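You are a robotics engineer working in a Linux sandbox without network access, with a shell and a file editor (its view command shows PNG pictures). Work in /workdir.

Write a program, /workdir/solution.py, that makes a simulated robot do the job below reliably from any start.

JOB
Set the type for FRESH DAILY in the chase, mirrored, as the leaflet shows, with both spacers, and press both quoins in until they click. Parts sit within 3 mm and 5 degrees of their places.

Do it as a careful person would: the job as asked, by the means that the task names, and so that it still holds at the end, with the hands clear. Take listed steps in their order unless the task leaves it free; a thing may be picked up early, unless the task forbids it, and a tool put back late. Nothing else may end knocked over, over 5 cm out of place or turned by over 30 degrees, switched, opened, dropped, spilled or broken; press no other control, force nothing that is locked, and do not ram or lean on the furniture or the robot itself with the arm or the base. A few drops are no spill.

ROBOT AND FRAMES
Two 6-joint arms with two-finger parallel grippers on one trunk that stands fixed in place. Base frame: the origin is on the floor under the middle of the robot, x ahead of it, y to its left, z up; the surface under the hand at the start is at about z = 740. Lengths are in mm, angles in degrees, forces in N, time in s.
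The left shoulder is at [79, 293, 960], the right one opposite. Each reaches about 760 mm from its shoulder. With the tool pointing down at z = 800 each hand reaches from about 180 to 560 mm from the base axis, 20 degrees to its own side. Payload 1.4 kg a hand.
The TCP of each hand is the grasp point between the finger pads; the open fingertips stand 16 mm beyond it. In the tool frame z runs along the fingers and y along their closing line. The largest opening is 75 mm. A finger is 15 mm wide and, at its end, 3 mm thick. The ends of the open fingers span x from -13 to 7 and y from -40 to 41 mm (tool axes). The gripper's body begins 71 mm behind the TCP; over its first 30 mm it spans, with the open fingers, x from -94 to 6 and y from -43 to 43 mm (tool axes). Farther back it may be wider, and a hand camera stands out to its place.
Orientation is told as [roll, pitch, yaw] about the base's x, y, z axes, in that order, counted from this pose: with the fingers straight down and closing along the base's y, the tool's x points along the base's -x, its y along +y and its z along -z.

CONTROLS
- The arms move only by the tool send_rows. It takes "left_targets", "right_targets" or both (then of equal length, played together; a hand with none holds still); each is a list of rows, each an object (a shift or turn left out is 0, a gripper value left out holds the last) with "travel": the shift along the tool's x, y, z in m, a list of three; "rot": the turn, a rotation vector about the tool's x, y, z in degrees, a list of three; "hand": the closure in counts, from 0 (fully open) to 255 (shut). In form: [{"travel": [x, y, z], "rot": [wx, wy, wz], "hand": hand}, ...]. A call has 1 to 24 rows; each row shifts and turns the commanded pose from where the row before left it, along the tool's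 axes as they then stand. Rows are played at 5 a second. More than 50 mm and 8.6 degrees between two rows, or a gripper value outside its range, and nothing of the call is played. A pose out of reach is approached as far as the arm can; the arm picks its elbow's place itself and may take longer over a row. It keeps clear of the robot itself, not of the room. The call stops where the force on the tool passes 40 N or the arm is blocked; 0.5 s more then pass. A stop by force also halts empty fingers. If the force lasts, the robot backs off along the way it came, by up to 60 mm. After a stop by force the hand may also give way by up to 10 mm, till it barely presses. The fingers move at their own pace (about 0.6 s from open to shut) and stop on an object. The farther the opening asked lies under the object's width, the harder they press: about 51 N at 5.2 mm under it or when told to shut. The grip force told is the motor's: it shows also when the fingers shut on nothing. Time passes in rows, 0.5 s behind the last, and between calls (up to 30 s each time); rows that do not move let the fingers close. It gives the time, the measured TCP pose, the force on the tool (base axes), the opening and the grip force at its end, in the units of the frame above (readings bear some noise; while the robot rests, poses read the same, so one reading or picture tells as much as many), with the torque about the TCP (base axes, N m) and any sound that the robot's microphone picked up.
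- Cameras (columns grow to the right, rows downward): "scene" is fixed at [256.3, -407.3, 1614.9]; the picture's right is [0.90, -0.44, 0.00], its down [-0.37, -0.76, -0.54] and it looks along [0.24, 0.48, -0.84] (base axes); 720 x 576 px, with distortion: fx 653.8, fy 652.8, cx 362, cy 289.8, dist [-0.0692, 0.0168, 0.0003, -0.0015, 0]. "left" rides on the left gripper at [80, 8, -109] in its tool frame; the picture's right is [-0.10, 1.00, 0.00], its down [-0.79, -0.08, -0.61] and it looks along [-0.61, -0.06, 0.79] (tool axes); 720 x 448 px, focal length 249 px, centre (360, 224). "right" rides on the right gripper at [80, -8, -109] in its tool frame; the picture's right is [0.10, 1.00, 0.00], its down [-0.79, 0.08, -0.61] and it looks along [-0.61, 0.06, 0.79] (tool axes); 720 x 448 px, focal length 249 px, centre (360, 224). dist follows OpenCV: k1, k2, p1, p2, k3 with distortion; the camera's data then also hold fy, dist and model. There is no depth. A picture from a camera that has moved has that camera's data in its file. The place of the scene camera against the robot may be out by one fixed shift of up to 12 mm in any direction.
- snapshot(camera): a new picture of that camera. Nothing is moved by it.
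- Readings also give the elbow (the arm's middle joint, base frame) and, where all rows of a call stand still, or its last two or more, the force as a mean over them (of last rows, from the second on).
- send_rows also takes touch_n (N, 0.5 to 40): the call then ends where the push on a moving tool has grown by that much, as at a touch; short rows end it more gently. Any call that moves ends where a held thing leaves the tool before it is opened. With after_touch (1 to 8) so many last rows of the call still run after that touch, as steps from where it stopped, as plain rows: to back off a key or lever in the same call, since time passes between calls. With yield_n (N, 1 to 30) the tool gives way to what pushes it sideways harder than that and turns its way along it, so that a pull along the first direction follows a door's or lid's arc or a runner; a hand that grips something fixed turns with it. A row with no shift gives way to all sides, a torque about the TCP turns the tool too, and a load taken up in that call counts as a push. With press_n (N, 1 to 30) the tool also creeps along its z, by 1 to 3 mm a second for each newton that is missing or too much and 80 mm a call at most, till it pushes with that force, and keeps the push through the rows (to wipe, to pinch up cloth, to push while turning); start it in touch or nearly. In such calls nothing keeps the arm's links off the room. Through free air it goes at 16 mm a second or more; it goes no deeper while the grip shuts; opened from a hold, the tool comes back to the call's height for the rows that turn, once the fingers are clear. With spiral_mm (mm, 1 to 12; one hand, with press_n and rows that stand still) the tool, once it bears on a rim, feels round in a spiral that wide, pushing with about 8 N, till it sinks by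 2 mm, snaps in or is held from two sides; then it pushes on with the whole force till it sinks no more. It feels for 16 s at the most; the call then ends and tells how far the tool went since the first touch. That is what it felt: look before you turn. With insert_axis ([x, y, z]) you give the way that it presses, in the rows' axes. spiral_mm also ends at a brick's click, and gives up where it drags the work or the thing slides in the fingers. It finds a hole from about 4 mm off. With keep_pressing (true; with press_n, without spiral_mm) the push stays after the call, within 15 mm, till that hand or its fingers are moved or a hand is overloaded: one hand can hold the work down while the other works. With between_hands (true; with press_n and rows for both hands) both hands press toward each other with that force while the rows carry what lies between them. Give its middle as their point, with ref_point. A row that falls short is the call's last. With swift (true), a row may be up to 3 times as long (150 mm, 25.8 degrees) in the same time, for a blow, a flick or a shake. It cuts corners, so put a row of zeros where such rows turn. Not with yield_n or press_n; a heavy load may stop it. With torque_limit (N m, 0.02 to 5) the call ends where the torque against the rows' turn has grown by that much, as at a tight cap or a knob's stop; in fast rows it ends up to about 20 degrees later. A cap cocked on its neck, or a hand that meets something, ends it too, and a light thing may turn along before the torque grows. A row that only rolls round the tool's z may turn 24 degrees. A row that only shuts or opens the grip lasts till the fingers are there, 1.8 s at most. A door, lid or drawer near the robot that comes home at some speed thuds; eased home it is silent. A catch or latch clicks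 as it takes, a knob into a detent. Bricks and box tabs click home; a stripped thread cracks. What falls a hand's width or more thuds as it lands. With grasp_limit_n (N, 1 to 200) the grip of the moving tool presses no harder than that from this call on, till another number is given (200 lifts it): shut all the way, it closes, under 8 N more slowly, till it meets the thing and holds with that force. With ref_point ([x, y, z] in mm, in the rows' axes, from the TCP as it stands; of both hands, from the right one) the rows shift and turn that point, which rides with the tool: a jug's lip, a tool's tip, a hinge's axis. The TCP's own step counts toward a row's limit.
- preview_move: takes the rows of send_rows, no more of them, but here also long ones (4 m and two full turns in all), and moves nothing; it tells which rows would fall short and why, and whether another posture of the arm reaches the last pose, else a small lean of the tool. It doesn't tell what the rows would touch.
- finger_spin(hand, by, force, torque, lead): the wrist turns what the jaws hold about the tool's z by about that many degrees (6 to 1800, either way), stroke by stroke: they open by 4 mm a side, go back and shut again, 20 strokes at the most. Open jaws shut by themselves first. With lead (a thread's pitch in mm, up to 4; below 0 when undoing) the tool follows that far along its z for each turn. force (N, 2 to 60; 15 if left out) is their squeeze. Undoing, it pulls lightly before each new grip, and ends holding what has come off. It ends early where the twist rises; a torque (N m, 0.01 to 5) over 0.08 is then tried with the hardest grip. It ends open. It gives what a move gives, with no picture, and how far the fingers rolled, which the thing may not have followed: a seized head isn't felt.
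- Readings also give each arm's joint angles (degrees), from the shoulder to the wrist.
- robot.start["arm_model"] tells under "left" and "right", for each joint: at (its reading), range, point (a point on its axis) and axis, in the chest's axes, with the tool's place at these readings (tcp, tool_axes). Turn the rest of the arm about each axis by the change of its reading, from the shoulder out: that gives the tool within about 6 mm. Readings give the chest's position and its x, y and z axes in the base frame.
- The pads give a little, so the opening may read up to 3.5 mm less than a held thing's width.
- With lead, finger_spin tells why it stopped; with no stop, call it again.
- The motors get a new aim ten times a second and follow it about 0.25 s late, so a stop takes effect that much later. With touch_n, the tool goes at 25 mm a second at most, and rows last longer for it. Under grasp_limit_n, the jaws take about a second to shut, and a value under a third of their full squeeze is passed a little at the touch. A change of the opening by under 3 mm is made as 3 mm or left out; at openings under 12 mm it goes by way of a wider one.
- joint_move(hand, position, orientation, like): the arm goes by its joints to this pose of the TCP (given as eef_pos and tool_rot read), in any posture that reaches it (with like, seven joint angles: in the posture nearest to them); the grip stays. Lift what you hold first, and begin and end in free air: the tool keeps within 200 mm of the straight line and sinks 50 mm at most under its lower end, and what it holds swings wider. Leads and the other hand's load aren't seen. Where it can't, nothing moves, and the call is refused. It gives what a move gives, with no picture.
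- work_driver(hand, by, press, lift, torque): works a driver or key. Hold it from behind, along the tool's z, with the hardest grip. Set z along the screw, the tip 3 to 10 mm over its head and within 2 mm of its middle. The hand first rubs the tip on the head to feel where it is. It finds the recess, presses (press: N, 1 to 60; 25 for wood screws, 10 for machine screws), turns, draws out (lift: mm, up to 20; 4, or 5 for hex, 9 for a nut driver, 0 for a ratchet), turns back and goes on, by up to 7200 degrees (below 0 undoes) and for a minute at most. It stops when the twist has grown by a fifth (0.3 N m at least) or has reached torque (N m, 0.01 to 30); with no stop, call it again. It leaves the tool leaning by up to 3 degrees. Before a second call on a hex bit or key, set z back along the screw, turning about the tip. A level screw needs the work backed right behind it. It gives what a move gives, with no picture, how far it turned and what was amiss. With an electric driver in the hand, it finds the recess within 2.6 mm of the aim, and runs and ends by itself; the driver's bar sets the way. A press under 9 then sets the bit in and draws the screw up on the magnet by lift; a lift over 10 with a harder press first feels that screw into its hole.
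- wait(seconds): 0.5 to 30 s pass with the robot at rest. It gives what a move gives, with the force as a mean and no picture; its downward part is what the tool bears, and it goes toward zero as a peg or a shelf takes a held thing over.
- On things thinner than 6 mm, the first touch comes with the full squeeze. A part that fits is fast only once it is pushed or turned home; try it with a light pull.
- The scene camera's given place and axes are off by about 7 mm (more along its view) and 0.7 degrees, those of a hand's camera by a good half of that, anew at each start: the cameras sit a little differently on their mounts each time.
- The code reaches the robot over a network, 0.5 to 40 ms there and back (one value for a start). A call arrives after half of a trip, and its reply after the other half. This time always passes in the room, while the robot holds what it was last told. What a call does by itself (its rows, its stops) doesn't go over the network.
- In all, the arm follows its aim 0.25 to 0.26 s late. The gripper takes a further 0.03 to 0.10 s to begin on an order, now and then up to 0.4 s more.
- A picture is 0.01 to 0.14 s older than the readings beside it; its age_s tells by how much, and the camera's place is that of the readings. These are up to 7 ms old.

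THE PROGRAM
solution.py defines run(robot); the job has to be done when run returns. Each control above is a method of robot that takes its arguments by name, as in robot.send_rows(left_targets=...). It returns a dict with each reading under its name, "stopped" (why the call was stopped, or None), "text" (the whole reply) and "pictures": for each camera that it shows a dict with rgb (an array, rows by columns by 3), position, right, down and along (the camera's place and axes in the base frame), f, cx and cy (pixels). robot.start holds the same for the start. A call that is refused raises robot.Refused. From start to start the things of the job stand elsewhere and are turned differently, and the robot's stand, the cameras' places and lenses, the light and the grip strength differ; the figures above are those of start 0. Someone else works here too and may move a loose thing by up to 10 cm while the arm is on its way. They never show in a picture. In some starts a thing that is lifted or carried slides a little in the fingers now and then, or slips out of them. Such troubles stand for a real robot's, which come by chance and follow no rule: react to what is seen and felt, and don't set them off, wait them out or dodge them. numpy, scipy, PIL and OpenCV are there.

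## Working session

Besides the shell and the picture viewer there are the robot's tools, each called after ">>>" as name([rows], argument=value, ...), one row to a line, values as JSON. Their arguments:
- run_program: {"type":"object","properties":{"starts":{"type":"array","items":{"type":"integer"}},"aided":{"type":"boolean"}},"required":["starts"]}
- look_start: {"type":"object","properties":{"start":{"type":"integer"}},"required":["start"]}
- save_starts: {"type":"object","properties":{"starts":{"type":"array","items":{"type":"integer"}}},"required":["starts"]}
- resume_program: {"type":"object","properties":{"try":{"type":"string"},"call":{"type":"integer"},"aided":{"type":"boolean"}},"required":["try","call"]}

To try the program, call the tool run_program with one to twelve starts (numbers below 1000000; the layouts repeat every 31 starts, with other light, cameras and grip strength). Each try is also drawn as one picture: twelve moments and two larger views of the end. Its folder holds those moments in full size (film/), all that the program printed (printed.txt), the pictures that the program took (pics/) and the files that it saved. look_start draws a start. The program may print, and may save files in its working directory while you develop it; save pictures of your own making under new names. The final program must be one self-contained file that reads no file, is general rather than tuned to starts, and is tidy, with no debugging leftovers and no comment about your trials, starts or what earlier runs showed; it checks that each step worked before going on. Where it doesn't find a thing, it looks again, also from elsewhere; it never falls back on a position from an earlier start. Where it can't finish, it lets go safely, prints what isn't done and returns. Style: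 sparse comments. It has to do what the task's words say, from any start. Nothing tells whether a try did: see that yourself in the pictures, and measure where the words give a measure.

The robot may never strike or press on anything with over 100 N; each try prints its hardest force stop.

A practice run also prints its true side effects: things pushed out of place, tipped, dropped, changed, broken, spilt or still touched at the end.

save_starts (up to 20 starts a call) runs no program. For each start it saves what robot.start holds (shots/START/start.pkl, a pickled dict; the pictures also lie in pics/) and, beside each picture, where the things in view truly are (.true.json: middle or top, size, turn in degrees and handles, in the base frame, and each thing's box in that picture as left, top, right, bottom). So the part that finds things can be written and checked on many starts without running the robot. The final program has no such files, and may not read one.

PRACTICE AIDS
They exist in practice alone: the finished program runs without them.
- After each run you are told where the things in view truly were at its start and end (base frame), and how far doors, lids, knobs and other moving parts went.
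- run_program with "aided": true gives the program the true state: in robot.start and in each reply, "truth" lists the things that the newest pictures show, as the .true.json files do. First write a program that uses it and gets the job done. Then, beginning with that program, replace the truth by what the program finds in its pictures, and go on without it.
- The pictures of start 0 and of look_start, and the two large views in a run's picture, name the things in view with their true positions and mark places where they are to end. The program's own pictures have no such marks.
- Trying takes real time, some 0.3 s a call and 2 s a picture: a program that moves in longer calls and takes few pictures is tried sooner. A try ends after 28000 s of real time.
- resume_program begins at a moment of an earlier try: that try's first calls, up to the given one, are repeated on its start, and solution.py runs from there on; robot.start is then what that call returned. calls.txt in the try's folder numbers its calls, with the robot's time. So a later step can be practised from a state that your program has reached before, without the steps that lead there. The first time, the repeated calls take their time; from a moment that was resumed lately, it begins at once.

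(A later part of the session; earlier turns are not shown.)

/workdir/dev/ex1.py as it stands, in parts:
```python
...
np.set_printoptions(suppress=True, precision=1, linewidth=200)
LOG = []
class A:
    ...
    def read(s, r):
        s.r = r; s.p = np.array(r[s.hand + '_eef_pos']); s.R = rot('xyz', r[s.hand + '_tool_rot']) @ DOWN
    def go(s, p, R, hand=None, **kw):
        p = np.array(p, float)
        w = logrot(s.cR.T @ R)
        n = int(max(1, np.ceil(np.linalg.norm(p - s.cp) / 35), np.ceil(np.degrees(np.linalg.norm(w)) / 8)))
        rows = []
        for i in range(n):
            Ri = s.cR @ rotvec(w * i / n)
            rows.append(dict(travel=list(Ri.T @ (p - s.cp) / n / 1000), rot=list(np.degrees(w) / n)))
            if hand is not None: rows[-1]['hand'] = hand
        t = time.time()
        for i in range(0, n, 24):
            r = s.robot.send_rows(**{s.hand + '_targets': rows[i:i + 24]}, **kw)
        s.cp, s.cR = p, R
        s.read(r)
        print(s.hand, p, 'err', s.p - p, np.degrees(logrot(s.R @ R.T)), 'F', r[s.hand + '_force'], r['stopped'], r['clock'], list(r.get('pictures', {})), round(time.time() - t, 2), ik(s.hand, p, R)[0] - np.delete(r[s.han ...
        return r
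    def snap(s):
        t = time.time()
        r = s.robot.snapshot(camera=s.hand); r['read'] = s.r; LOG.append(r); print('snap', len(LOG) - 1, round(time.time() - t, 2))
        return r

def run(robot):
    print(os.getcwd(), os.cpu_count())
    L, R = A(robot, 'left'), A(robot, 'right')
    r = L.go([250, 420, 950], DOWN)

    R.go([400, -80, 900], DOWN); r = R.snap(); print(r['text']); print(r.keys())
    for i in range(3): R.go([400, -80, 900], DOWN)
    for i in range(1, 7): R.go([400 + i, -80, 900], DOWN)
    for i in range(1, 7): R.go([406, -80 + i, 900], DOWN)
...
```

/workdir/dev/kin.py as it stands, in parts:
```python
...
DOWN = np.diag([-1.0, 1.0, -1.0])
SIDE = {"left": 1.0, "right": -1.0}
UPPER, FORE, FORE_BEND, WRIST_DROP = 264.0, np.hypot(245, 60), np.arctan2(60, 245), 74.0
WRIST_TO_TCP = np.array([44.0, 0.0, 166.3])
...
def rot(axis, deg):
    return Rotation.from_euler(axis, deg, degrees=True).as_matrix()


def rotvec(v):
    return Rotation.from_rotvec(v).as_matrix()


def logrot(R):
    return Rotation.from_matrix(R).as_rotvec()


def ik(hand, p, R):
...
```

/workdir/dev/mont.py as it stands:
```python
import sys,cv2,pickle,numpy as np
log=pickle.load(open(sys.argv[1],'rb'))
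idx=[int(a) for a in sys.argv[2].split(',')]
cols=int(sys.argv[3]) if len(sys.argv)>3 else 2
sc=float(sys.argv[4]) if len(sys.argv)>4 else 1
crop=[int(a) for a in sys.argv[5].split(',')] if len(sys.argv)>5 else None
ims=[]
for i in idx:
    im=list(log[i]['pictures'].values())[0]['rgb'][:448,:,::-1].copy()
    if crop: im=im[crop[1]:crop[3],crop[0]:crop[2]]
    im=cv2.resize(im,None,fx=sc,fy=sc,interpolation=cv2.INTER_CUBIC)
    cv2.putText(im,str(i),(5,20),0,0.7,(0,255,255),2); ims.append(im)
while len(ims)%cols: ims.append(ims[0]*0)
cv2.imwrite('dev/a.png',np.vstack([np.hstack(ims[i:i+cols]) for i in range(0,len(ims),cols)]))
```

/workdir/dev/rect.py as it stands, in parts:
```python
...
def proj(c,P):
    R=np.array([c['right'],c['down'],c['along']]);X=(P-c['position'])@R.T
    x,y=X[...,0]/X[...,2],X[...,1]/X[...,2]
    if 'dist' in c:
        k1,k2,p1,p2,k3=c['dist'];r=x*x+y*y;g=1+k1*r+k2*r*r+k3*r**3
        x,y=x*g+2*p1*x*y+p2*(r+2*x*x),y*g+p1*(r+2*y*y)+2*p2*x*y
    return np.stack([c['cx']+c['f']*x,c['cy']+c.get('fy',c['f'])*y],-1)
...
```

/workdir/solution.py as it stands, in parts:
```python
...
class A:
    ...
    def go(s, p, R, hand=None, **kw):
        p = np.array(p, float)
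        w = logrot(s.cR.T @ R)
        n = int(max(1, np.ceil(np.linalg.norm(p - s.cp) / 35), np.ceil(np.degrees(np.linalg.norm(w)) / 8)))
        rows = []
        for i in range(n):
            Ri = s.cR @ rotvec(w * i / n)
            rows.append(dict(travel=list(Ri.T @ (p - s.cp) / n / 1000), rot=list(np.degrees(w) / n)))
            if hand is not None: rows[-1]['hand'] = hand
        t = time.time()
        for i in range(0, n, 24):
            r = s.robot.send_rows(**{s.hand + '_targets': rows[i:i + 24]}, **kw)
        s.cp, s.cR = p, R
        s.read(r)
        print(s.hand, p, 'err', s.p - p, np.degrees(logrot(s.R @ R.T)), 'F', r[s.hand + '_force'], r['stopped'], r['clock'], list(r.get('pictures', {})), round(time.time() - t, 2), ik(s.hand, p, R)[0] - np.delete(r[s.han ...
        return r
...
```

View /workdir/dev/a.png

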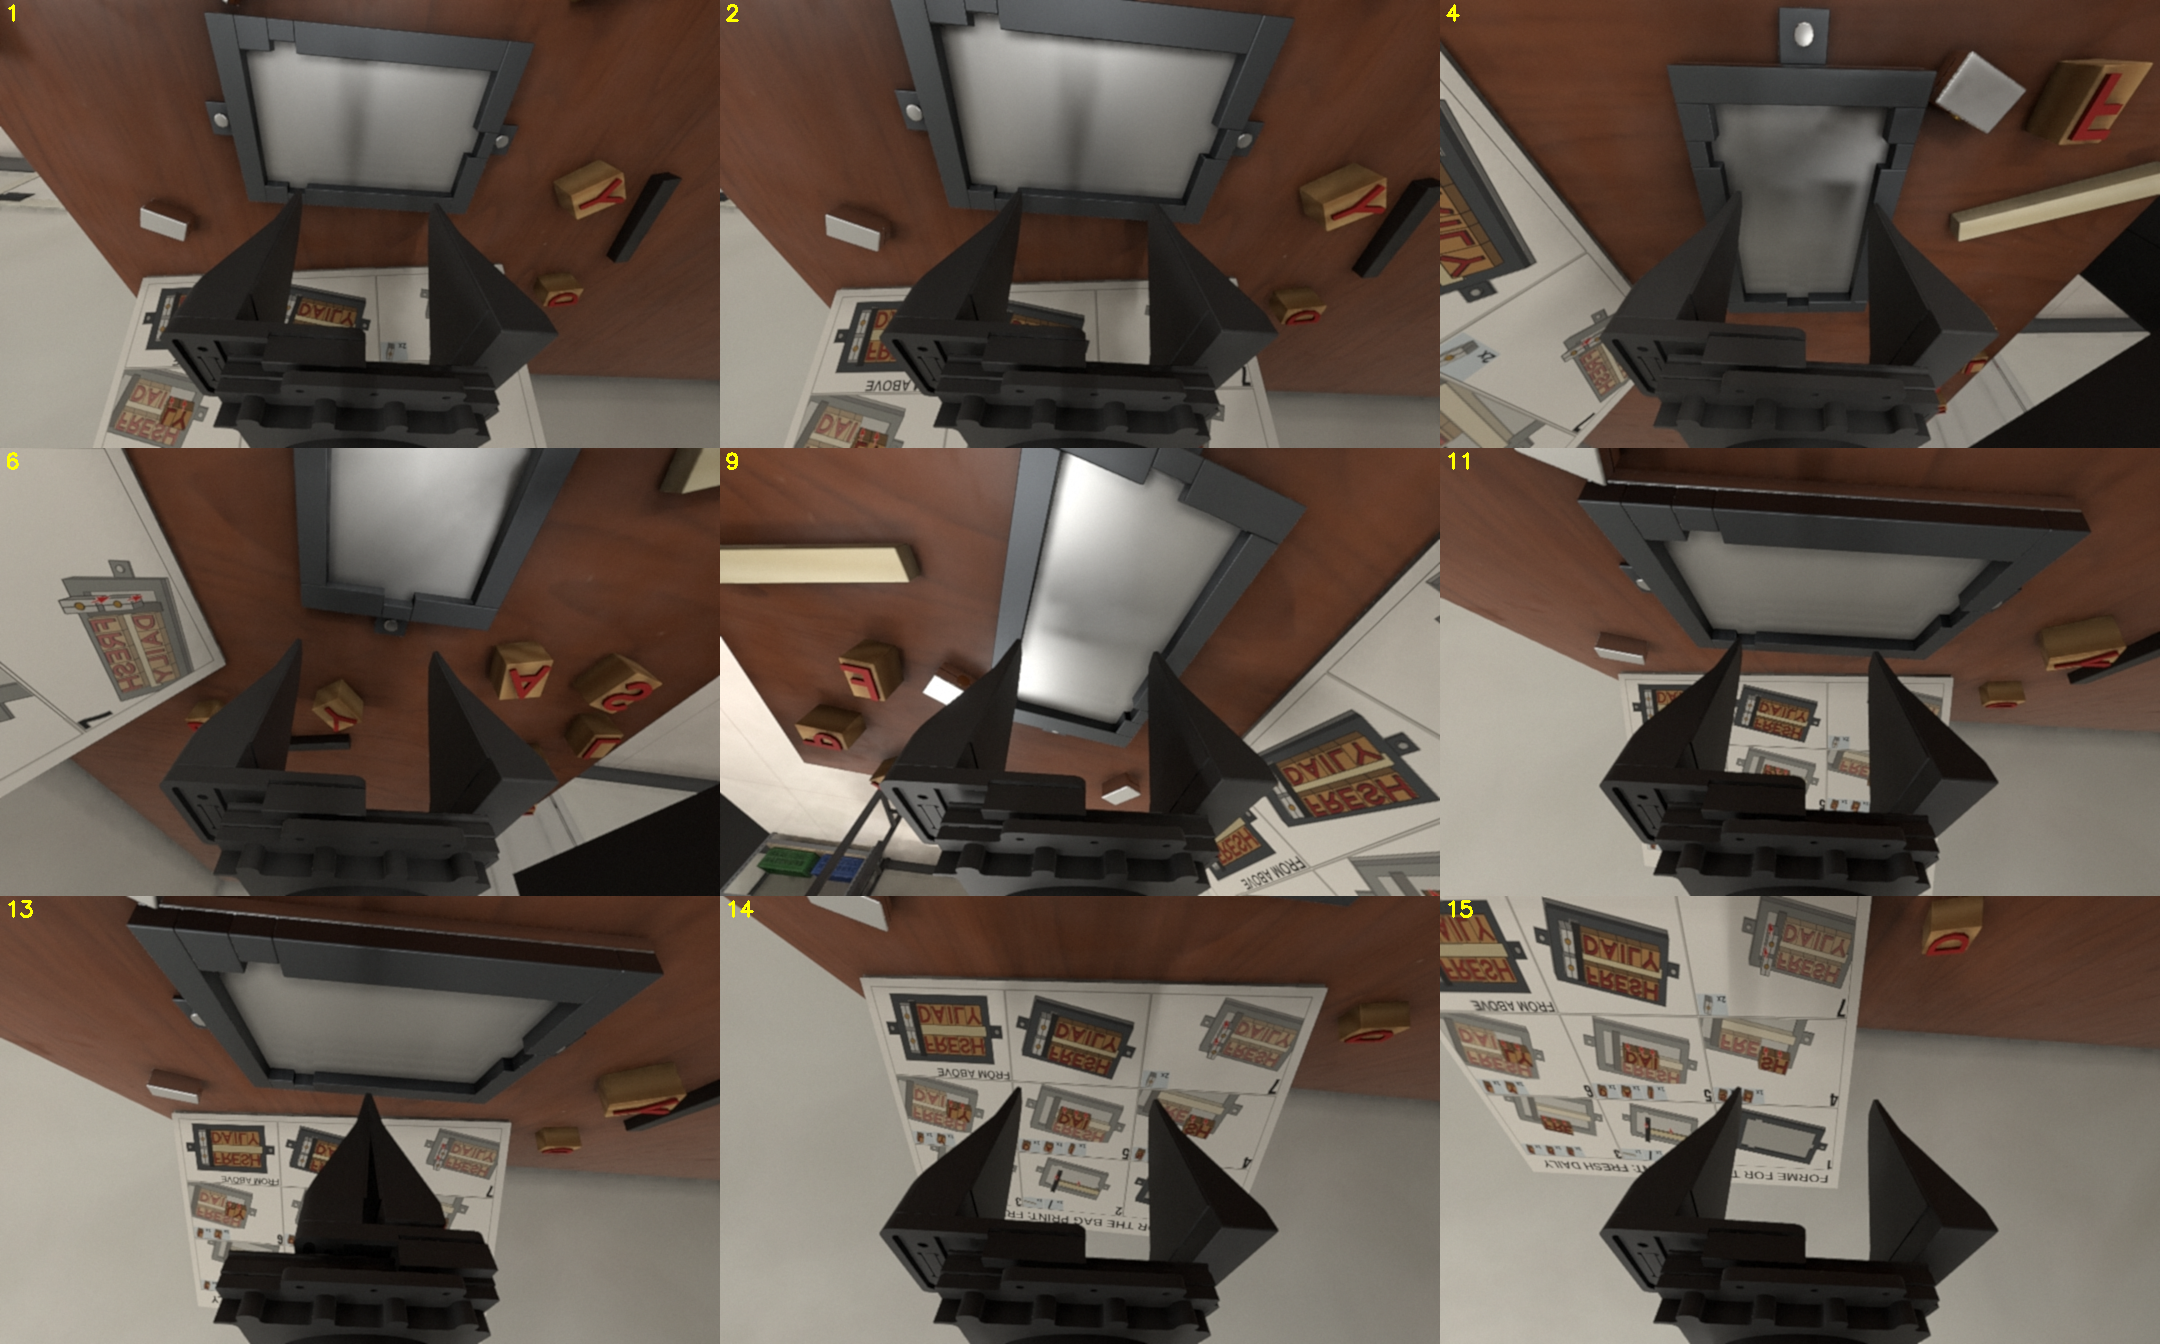

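```bash
cd /workdir; python3 dev/mont.py runs/005_start28/log.pkl 16,17,18,19,20,3 3 3 270,70,470,230; cp dev/a.png dev/b.png; python3 dev/mont.py runs/005_start28/log.pkl 2,13 1 2.5 100,0,700,240
```

```text
(no output)
```

View /workdir/dev/b.png

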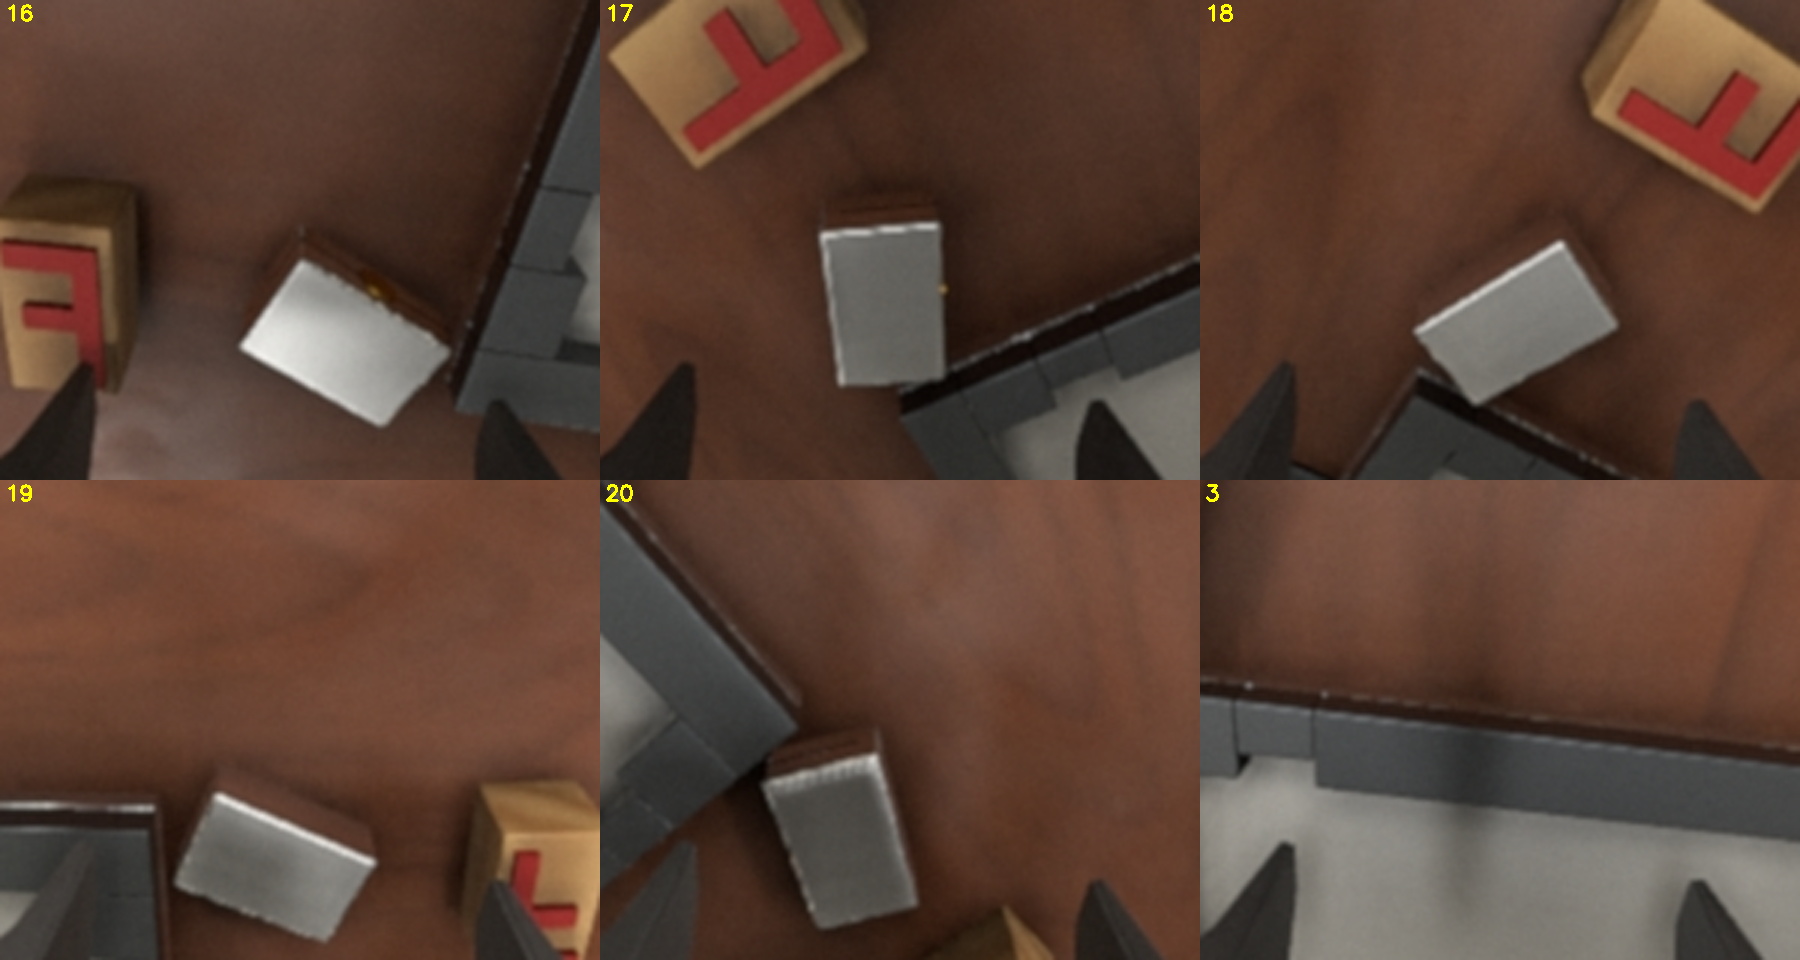

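View /workdir/dev/a.png

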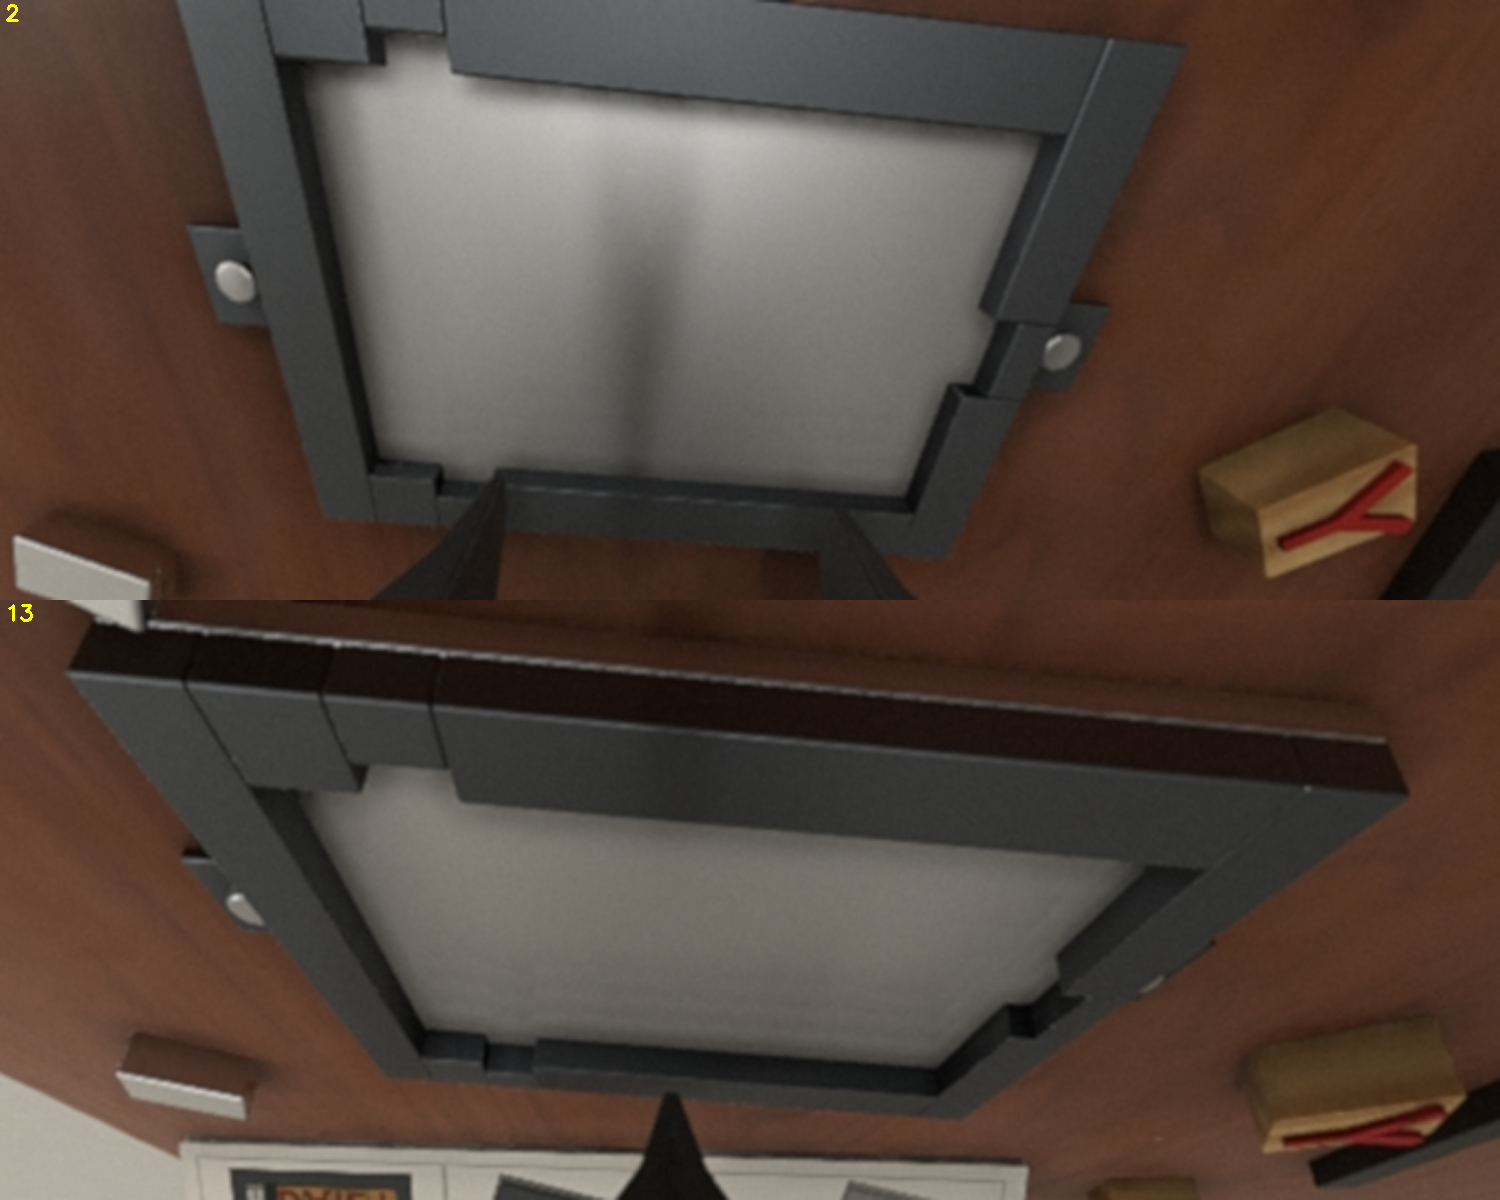

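```bash
cd /workdir; cat > dev/meas.py <<'E'
import sys; sys.path.insert(0,'dev')
from kin import *
import pickle,cv2
from scipy.optimize import least_squares
np.set_printoptions(suppress=True,precision=2,linewidth=200)
log=pickle.load(open('runs/005_start28/log.pkl','rb'))
def cam(i):
    c=list(log[i]['pictures'].values())[0]
    return np.array([c['right'],c['down'],c['along']]).T,np.array(c['position']),c
def proj(R,p,P):
    X=(P-p)@R; return X[...,:2]/X[...,2:]*248.8+[359.5,223.5]
R,p,c=cam(1)
obs=np.array([(206,13),(533,43),(465,212),(250,202),(164,222),(598,196),(561,299)],float)
def f(x):
    a,b,h,cx,cy=x[6:]
    P=np.array([(cx-a,cy-b,h),(cx-a,cy+b,h),(cx+a,cy+b,h),(cx+a,cy-b,h),(537,-259,758),(473,117,766),(605,165,766)])
    return np.r_[(proj(rotvec(x[:3])@R,p+x[3:6],P)-obs).ravel(),(h-752)*.3,x[3:6]*.05]
r=least_squares(f,np.r_[np.zeros(6),60,95,752,445,-78]);x=r.x
print(np.degrees(x[:3]),x[3:],r.fun)
R,p=rotvec(x[:3])@R,p+x[3:6]
X,Y=np.meshgrid(np.arange(80,-80,-1/6),np.arange(130,-130,-1/6),indexing='ij')
uv=proj(R,p,np.stack([X+x[9],Y+x[10],X*0+x[8]],-1)).astype(np.float32)
im=cv2.remap(c['rgb'][...,::-1],uv[...,0],uv[...,1],cv2.INTER_CUBIC)
im=np.clip(255*(im/200.)**.7,0,255).astype(np.uint8)
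for k in range(-120,130,10):
    cv2.line(im,((130-k)*6,0),((130-k)*6,15),(0,255,0)); cv2.putText(im,str(k),((130-k)*6-10,28),0,.4,(0,255,0))
    cv2.line(im,(0,(80-k)*6),(15,(80-k)*6),(0,255,0)); cv2.putText(im,str(k),(16,(80-k)*6+4),0,.4,(0,255,0))
cv2.imwrite('dev/a.png',im)
E
python3 dev/meas.py
```

```text
[-1.13 -1.08 -0.72] [ -1.22   4.03  -2.37  64.93  99.01 752.   443.53 -75.89] [ 0.18  0.26  0.4  -0.17 -0.72  2.07 -0.17 -2.16 -0.29  0.79 -0.73  0.24  1.38 -1.3  -0.   -0.06  0.2  -0.12]
```

View /workdir/dev/a.png

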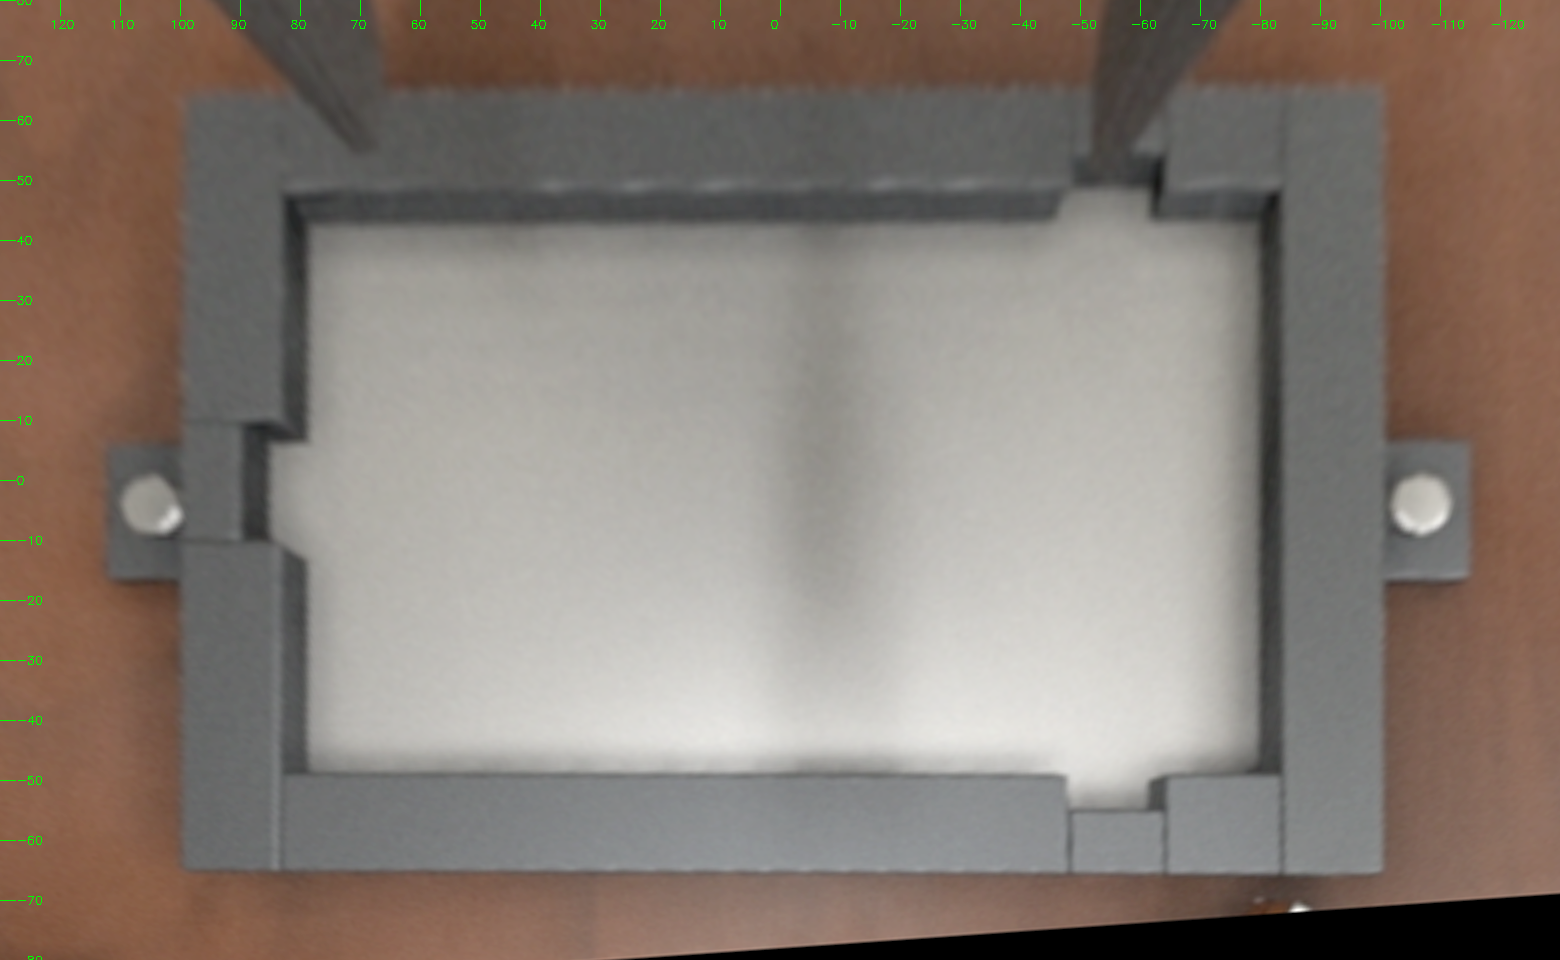

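```bash
cd /workdir; cat >> dev/kin.py <<'E'


def fk(hand, q):
    s = SIDE[hand]
    a, b, pitch = np.radians([q[1], q[1] + q[2], q[1] + q[2] + q[3] - 180])
    r = 20 + UPPER * np.sin(a) + FORE * np.sin(b - FORE_BEND) - WRIST_DROP * np.sin(pitch)
    h = UPPER * np.cos(a) + FORE * np.cos(b - FORE_BEND) - WRIST_DROP * np.cos(pitch)
    Z = rot("z", -s * q[0])
    R = Z @ rot("y", np.degrees(pitch)) @ rot("x", s * (q[4] - 90)) @ rot("z", s * q[5]) @ DOWN
    return Z @ [r, 0, h] + [60, 300 * s, 960] + R @ WRIST_TO_TCP, R
E
python3 - <<'E'
s=open('/workdir/dev/ex1.py').read()
base=s[:s.index('def run(')]
base=base.replace("        print(s.hand, p, 'err'","        if VERB: print(s.hand, p, 'err'").replace("LOG = []","LOG = []; VERB = False").replace("; print('snap', len(LOG) - 1, round(time.time() - t, 2))","")
base+='''
    def q(s): return ik(s.hand, s.p, s.R)[0]
    def rows(s, qs, hand=None):
        rows = []
        for q in qs:
            p, R = fk(s.hand, q)
            rows.append(dict(travel=list(s.cR.T @ (p - s.cp) / 1000), rot=list(np.degrees(logrot(s.cR.T @ R)))))
            s.cp, s.cR = p, R
        r = s.robot.send_rows(**{s.hand + '_targets': rows}); s.read(r)
        return r

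'''
open('/workdir/dev/exbase.py','w').write(base)
E
cat > dev/ex2.py <<'E'
def run(robot):
    L, R = A(robot, 'left'), A(robot, 'right')
    L.go([250, 420, 950], DOWN)
    R.go([480, -100, 900], rot('y', -25) @ DOWN)
    R.go([540, -100, 850], rot('y', -30) @ DOWN)
    q0 = ik('right', R.cp, R.cR)[0]
    out = []
    def do(tag, qs):
        r = R.rows(qs); out.append((tag, np.array(qs), R.q(), np.delete(r['right_joint angles'], 2), R.p, r['right_force']))
    do('init', [q0 - 3, q0 - 3, q0 - 3])
    for k in range(70): do('up', [q0 - 3 + 0.1 * k + 1.5 * (k > 5)] * 2)
    for k in range(70): do('down', [q0 + 5.4 - 0.1 * k - 1.5 * (k > 5)] * 2)
    rng = np.random.default_rng(0)
    for sg in (1, -1):
        for k in range(25):
            q = R.q(); do('pulse', [q + sg * (0.6 + 0.08 * k) * np.array([.5, 1, 1, 1, .7, .7]), q, q])
    for k in range(60):
        q = R.q(); d = rng.uniform(0.5, 3, 6) * np.array([.5, 1, 1, 1, .7, .7]) * np.sign(q0 - q + rng.normal(0, 1, 6))
        do('step', [q + d] * 3)
    pickle.dump(out, open('log.pkl', 'wb'))
E
cat dev/kin.py dev/exbase.py dev/ex2.py > solution.py
```

```text
(no output)
```

>>> run_program(starts=[3,20])

```text
start 3: the program crashed; ended at 6 s after 4 calls; force stops 0; side effects: none; picture: runs/006_start3/film.png
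truly, at the start (base frame, mm): letter f block middle [601.0, -206.0, 754.0], turned 85.0 degrees; letter r block middle [582.0, 275.0, 754.0], turned -88.0 degrees; letter e block middle [489.0, -245.0, 754.0], turned 123.0 degrees; letter s block middle [396.0, 43.0, 754.0], turned -80.0 degrees; letter h block middle [404.0, 120.0, 754.0], turned 132.0 degrees; letter d block middle [354.0, 308.0, 754.0], turned -113.0 degrees; letter a block middle [685.0, 243.0, 754.0], turned -154.0 degrees; letter i block middle [549.0, -270.0, 754.0], turned 141.0 degrees; letter l block middle [460.0, -15.0, 754.0], turned -72.0 degrees; letter y block middle [597.0, 200.0, 754.0], turned 66.0 degrees; long spacer middle [416.0, -147.0, 746.0], turned -178.0 degrees; short spacer middle [408.0, -42.0, 746.0], turned -171.0 degrees; spring quoin middle [496.0, -70.0, 749.0], turned 2.0 degrees; spring quoin middle [521.0, -144.0, 749.0], turned 75.0 degrees; letter t block middle [470.0, 207.0, 754.0], turned -96.0 degrees; letter p block middle [395.0, -198.0, 754.0], turned -90.0 degrees
truly, at the end (base frame, mm): letter f block middle [601.0, -206.0, 754.0], turned 85.0 degrees; letter r block middle [582.0, 275.0, 754.0], turned -88.0 degrees; letter e block middle [489.0, -245.0, 754.0], turned 123.0 degrees; letter s block middle [396.0, 43.0, 754.0], turned -80.0 degrees; letter h block middle [404.0, 120.0, 754.0], turned 132.0 degrees; letter d block middle [354.0, 308.0, 754.0], turned -113.0 degrees; letter a block middle [685.0, 243.0, 754.0], turned -154.0 degrees; letter i block middle [549.0, -270.0, 754.0], turned 141.0 degrees; letter l block middle [460.0, -15.0, 754.0], turned -72.0 degrees; letter y block middle [597.0, 200.0, 754.0], turned 66.0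 degrees; long spacer middle [416.0, -147.0, 746.0], turned -178.0 degrees; short spacer middle [408.0, -42.0, 746.0], turned -171.0 degrees; spring quoin middle [496.0, -70.0, 749.0], turned 2.0 degrees; spring quoin middle [521.0, -144.0, 749.0], turned 75.0 degrees; letter p block middle [395.0, -198.0, 754.0], turned -90.0 degrees; leaflet middle [806.0, -22.0, 873.0], turned -79.0 degrees
Traceback (most recent call last):
  File "solution.py", line 101, in run
    do('init', [q0 - 3, q0 - 3, q0 - 3])
    ~~^^^^^^^^^^^^^^^^^^^^^^^^^^^^^^^^^^
  File "solution.py", line 100, in do
    r = R.rows(qs); out.append((tag, np.array(qs), R.q(), np.delete(r['right_joint angles'], 2), R.p, r['right_force']))
  File "solution.py", line 89, in rows
    r = s.robot.send_rows(**{s.hand + '_targets': rows}); s.read(r)
Refused: row 1 steps farther than a row can; nothing moved

start 20: the program crashed; ended at 6 s after 4 calls; force stops 0; side effects: none; picture: runs/006_start20/film.png
truly, at the start (base frame, mm): letter f block middle [704.0, -215.0, 754.0], turned 79.0 degrees; letter r block middle [559.0, 189.0, 754.0], turned 78.0 degrees; letter e block middle [583.0, -211.0, 754.0], turned -77.0 degrees; letter s block middle [525.0, 106.0, 754.0], turned 20.0 degrees; letter h block middle [586.0, 320.0, 754.0], turned 98.0 degrees; letter d block middle [378.0, -36.0, 754.0], turned -24.0 degrees; letter a block middle [469.0, 99.0, 754.0], turned 143.0 degrees; letter i block middle [378.0, -156.0, 754.0], turned 95.0 degrees; letter l block middle [361.0, 238.0, 754.0], turned 75.0 degrees; letter y block middle [494.0, 344.0, 754.0], turned -120.0 degrees; long spacer middle [495.0, -166.0, 746.0], turned -110.0 degrees; short spacer middle [462.0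, -12.0, 746.0], turned -38.0 degrees; spring quoin middle [681.0, -80.0, 749.0], turned -13.0 degrees; spring quoin middle [502.0, -284.0, 749.0], turned -103.0 degrees; letter t block middle [470.0, 207.0, 754.0], turned -96.0 degrees; letter p block middle [395.0, -198.0, 754.0], turned -90.0 degrees
truly, at the end (base frame, mm): letter f block middle [704.0, -215.0, 754.0], turned 79.0 degrees; letter r block middle [559.0, 189.0, 754.0], turned 78.0 degrees; letter e block middle [583.0, -211.0, 754.0], turned -77.0 degrees; letter s block middle [525.0, 106.0, 754.0], turned 20.0 degrees; letter h block middle [586.0, 320.0, 754.0], turned 98.0 degrees; letter d block middle [378.0, -36.0, 754.0], turned -24.0 degrees; letter a block middle [469.0, 99.0, 754.0], turned 143.0 degrees; letter i block middle [378.0, -156.0, 754.0], turned 95.0 degrees; letter l block middle [361.0, 238.0, 754.0], turned 75.0 degrees; letter y block middle [494.0, 344.0, 754.0], turned -120.0 degrees; long spacer middle [495.0, -166.0, 746.0], turned -110.0 degrees; short spacer middle [462.0, -12.0, 746.0], turned -38.0 degrees; spring quoin middle [681.0, -80.0, 749.0], turned -13.0 degrees; spring quoin middle [502.0, -284.0, 749.0], turned -103.0 degrees; letter p block middle [395.0, -198.0, 754.0], turned -90.0 degrees; letter t block middle [470.0, 207.0, 754.0], turned -96.0 degrees
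Traceback (most recent call last):
  File "solution.py", line 101, in run
    do('init', [q0 - 3, q0 - 3, q0 - 3])
    ~~^^^^^^^^^^^^^^^^^^^^^^^^^^^^^^^^^^
  File "solution.py", line 100, in do
    r = R.rows(qs); out.append((tag, np.array(qs), R.q(), np.delete(r['right_joint angles'], 2), R.p, r['right_force']))
  File "solution.py", line 89, in rows
    r = s.robot.send_rows(**{s.hand + '_targets': rows}); s.read(r)
Refused: row 1 steps farther than a row can; nothing moved
```

```bash
cd /workdir; python3 - <<'E'
s=open('dev/exbase.py').read()
s=s.replace("""            rows.append(dict(travel=list(s.cR.T @ (p - s.cp) / 1000), rot=list(np.degrees(logrot(s.cR.T @ R)))))
""","""            w = logrot(s.cR.T @ R)
            n = int(max(1, np.ceil(np.linalg.norm(p - s.cp) / 49), np.ceil(np.degrees(np.linalg.norm(w)) / 8.5)))
            for i in range(n):
                rows.append(dict(travel=list((s.cR @ rotvec(w * i / n)).T @ (p - s.cp) / n / 1000), rot=list(np.degrees(w) / n)))
""")
open('dev/exbase.py','w').write(s)
E
sed -i 's/\[540, -100, 850\]/[540, -100, 900]/' dev/ex2.py; cat dev/kin.py dev/exbase.py dev/ex2.py > solution.py
```

```text
(no output)
```

>>> run_program(starts=[3,20], aided=true)

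```text
start 3: the program ran to its end; ended at 264 s after 254 calls; force stops 0; side effects: none; picture: runs/007_start3/film.png
truly, at the start (base frame, mm): letter f block middle [601.0, -206.0, 754.0], turned 85.0 degrees; letter r block middle [582.0, 275.0, 754.0], turned -88.0 degrees; letter e block middle [489.0, -245.0, 754.0], turned 123.0 degrees; letter s block middle [396.0, 43.0, 754.0], turned -80.0 degrees; letter h block middle [404.0, 120.0, 754.0], turned 132.0 degrees; letter d block middle [354.0, 308.0, 754.0], turned -113.0 degrees; letter a block middle [685.0, 243.0, 754.0], turned -154.0 degrees; letter i block middle [549.0, -270.0, 754.0], turned 141.0 degrees; letter l block middle [460.0, -15.0, 754.0], turned -72.0 degrees; letter y block middle [597.0, 200.0, 754.0], turned 66.0 degrees; long spacer middle [416.0, -147.0, 746.0], turned -178.0 degrees; short spacer middle [408.0, -42.0, 746.0], turned -171.0 degrees; spring quoin middle [496.0, -70.0, 749.0], turned 2.0 degrees; spring quoin middle [521.0, -144.0, 749.0], turned 75.0 degrees; letter t block middle [470.0, 207.0, 754.0], turned -96.0 degrees; letter p block middle [395.0, -198.0, 754.0], turned -90.0 degrees
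truly, at the end (base frame, mm): letter f block middle [601.0, -206.0, 754.0], turned 85.0 degrees; letter r block middle [582.0, 275.0, 754.0], turned -88.0 degrees; letter e block middle [489.0, -245.0, 754.0], turned 123.0 degrees; letter s block middle [396.0, 43.0, 754.0], turned -80.0 degrees; letter h block middle [404.0, 120.0, 754.0], turned 132.0 degrees; letter d block middle [354.0, 308.0, 754.0], turned -113.0 degrees; letter a block middle [685.0, 243.0, 754.0], turned -154.0 degrees; letter i block middle [549.0, -270.0, 754.0], turned 141.0 degrees; letter l block middle [460.0, -15.0, 754.0], turned -72.0 degrees; letter y block middle [597.0, 200.0, 754.0], turned 66.0 degrees; long spacer middle [416.0, -147.0, 746.0], turned -178.0 degrees; short spacer middle [408.0, -42.0, 746.0], turned -171.0 degrees; spring quoin middle [496.0, -70.0, 749.0], turned 2.0 degrees; spring quoin middle [521.0, -144.0, 749.0], turned 75.0 degrees; letter p block middle [395.0, -198.0, 754.0], turned -90.0 degrees; leaflet middle [806.0, -22.0, 873.0], turned -79.0 degrees

start 20: the program ran to its end; ended at 262 s after 254 calls; force stops 0; side effects: none; picture: runs/007_start20/film.png
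truly, at the start (base frame, mm): letter f block middle [704.0, -215.0, 754.0], turned 79.0 degrees; letter r block middle [559.0, 189.0, 754.0], turned 78.0 degrees; letter e block middle [583.0, -211.0, 754.0], turned -77.0 degrees; letter s block middle [525.0, 106.0, 754.0], turned 20.0 degrees; letter h block middle [586.0, 320.0, 754.0], turned 98.0 degrees; letter d block middle [378.0, -36.0, 754.0], turned -24.0 degrees; letter a block middle [469.0, 99.0, 754.0], turned 143.0 degrees; letter i block middle [378.0, -156.0, 754.0], turned 95.0 degrees; letter l block middle [361.0, 238.0, 754.0], turned 75.0 degrees; letter y block middle [494.0, 344.0, 754.0], turned -120.0 degrees; long spacer middle [495.0, -166.0, 746.0], turned -110.0 degrees; short spacer middle [462.0, -12.0, 746.0], turned -38.0 degrees; spring quoin middle [681.0, -80.0, 749.0], turned -13.0 degrees; spring quoin middle [502.0, -284.0, 749.0], turned -103.0 degrees; letter t block middle [470.0, 207.0, 754.0], turned -96.0 degrees; letter p block middle [395.0, -198.0, 754.0], turned -90.0 degrees
truly, at the end (base frame, mm): letter f block middle [704.0, -215.0, 754.0], turned 79.0 degrees; letter r block middle [559.0, 189.0, 754.0], turned 78.0 degrees; letter e block middle [583.0, -211.0, 754.0], turned -77.0 degrees; letter s block middle [525.0, 106.0, 754.0], turned 20.0 degrees; letter h block middle [586.0, 320.0, 754.0], turned 98.0 degrees; letter d block middle [378.0, -36.0, 754.0], turned -24.0 degrees; letter a block middle [469.0, 99.0, 754.0], turned 143.0 degrees; letter i block middle [378.0, -156.0, 754.0], turned 95.0 degrees; letter l block middle [361.0, 238.0, 754.0], turned 75.0 degrees; letter y block middle [494.0, 344.0, 754.0], turned -120.0 degrees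; long spacer middle [495.0, -166.0, 746.0], turned -110.0 degrees; short spacer middle [462.0, -12.0, 746.0], turned -38.0 degrees; spring quoin middle [681.0, -80.0, 749.0], turned -13.0 degrees; spring quoin middle [502.0, -284.0, 749.0], turned -103.0 degrees; letter p block middle [395.0, -198.0, 754.0], turned -90.0 degrees; leaflet middle [829.0, 48.0, 873.0], turned -90.0 degrees
```

```bash
cd /workdir; ls runs; python3 -c "import matplotlib; print(matplotlib.__version__)"; pip list 2>/dev/null | head -40
```

```text
003_start3
004_start28
005_start28
006_start20
006_start3
007_start20
007_start3Traceback (most recent call last):
  File "<string>", line 1, in <module>
    import matplotlib; print(matplotlib.__version__)
    ^^^^^^^^^^^^^^^^^
ModuleNotFoundError: No module named 'matplotlib'
```

```bash
cd /workdir; cat > dev/plot.py <<'E'
import cv2,numpy as np
COL=[(200,0,0),(0,0,220),(0,150,0),(200,0,200),(0,150,200),(100,100,100)]
def panel(series,title='',w=330,h=260,line=True):
    im=np.full((h,w,3),255,np.uint8)
    xs=np.concatenate([np.asarray(s[0],float) for s in series]);ys=np.concatenate([np.asarray(s[1],float) for s in series])
    x0,x1,y0,y1=xs.min(),xs.max()+1e-9,ys.min(),ys.max()+1e-9
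    f=lambda x,y:(int(40+(x-x0)/(x1-x0)*(w-50)),int(h-20-(y-y0)/(y1-y0)*(h-40)))
    for t in np.linspace(0,1,5):
        y=y0+t*(y1-y0);x=x0+t*(x1-x0)
        cv2.line(im,f(x0,y),f(x1,y),(225,)*3);cv2.line(im,f(x,y0),f(x,y1),(225,)*3)
        cv2.putText(im,f'{y:.2f}',(0,f(x0,y)[1]+4),0,.35,(0,0,0));cv2.putText(im,f'{x:.1f}',(f(x,y0)[0]-14,h-5),0,.35,(0,0,0))
    for k,(x,y) in enumerate(series):
        pts=[f(a,b) for a,b in zip(x,y)]
        for p in pts: cv2.circle(im,p,2,COL[k%6],-1)
        if line: cv2.polylines(im,[np.array(pts)],False,COL[k%6])
    cv2.putText(im,title,(45,13),0,.45,(0,0,0))
    return im
def grid(ims,cols,path='dev/a.png'):
    ims=list(ims)
    while len(ims)%cols: ims.append(ims[0]*0)
    cv2.imwrite(path,np.vstack([np.hstack(ims[i:i+cols]) for i in range(0,len(ims),cols)]))
E
cat > dev/t.py <<'E'
import sys; sys.path.insert(0,'dev')
from plot import *
import pickle
L=[pickle.load(open(f'runs/007_start{s}/log.pkl','rb')) for s in (3,20)]
ims=[]
for j in range(6):
    S=[]
    for o in L:
        o=[x for x in o if x[0] in('up','down')]
        S.append((range(len(o)),[x[1][0][j]-x[2][j] for x in o]))
    ims.append(panel(S,f'J{j+1} cmd-q stair'))
for tag in ('pulse','step'):
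  for j in range(6):
    S=[]
    for o in L:
        k=[i for i,x in enumerate(o) if x[0]==tag]
        S.append(([o[i][1][0][j]-o[i-1][2][j] for i in k],[o[i][2][j]-o[i-1][2][j] for i in k]))
    ims.append(panel(S,f'J{j+1} {tag}: moved vs amp',line=False))
grid(ims,6)
E
python3 dev/t.py
```

```text
(no output)
```

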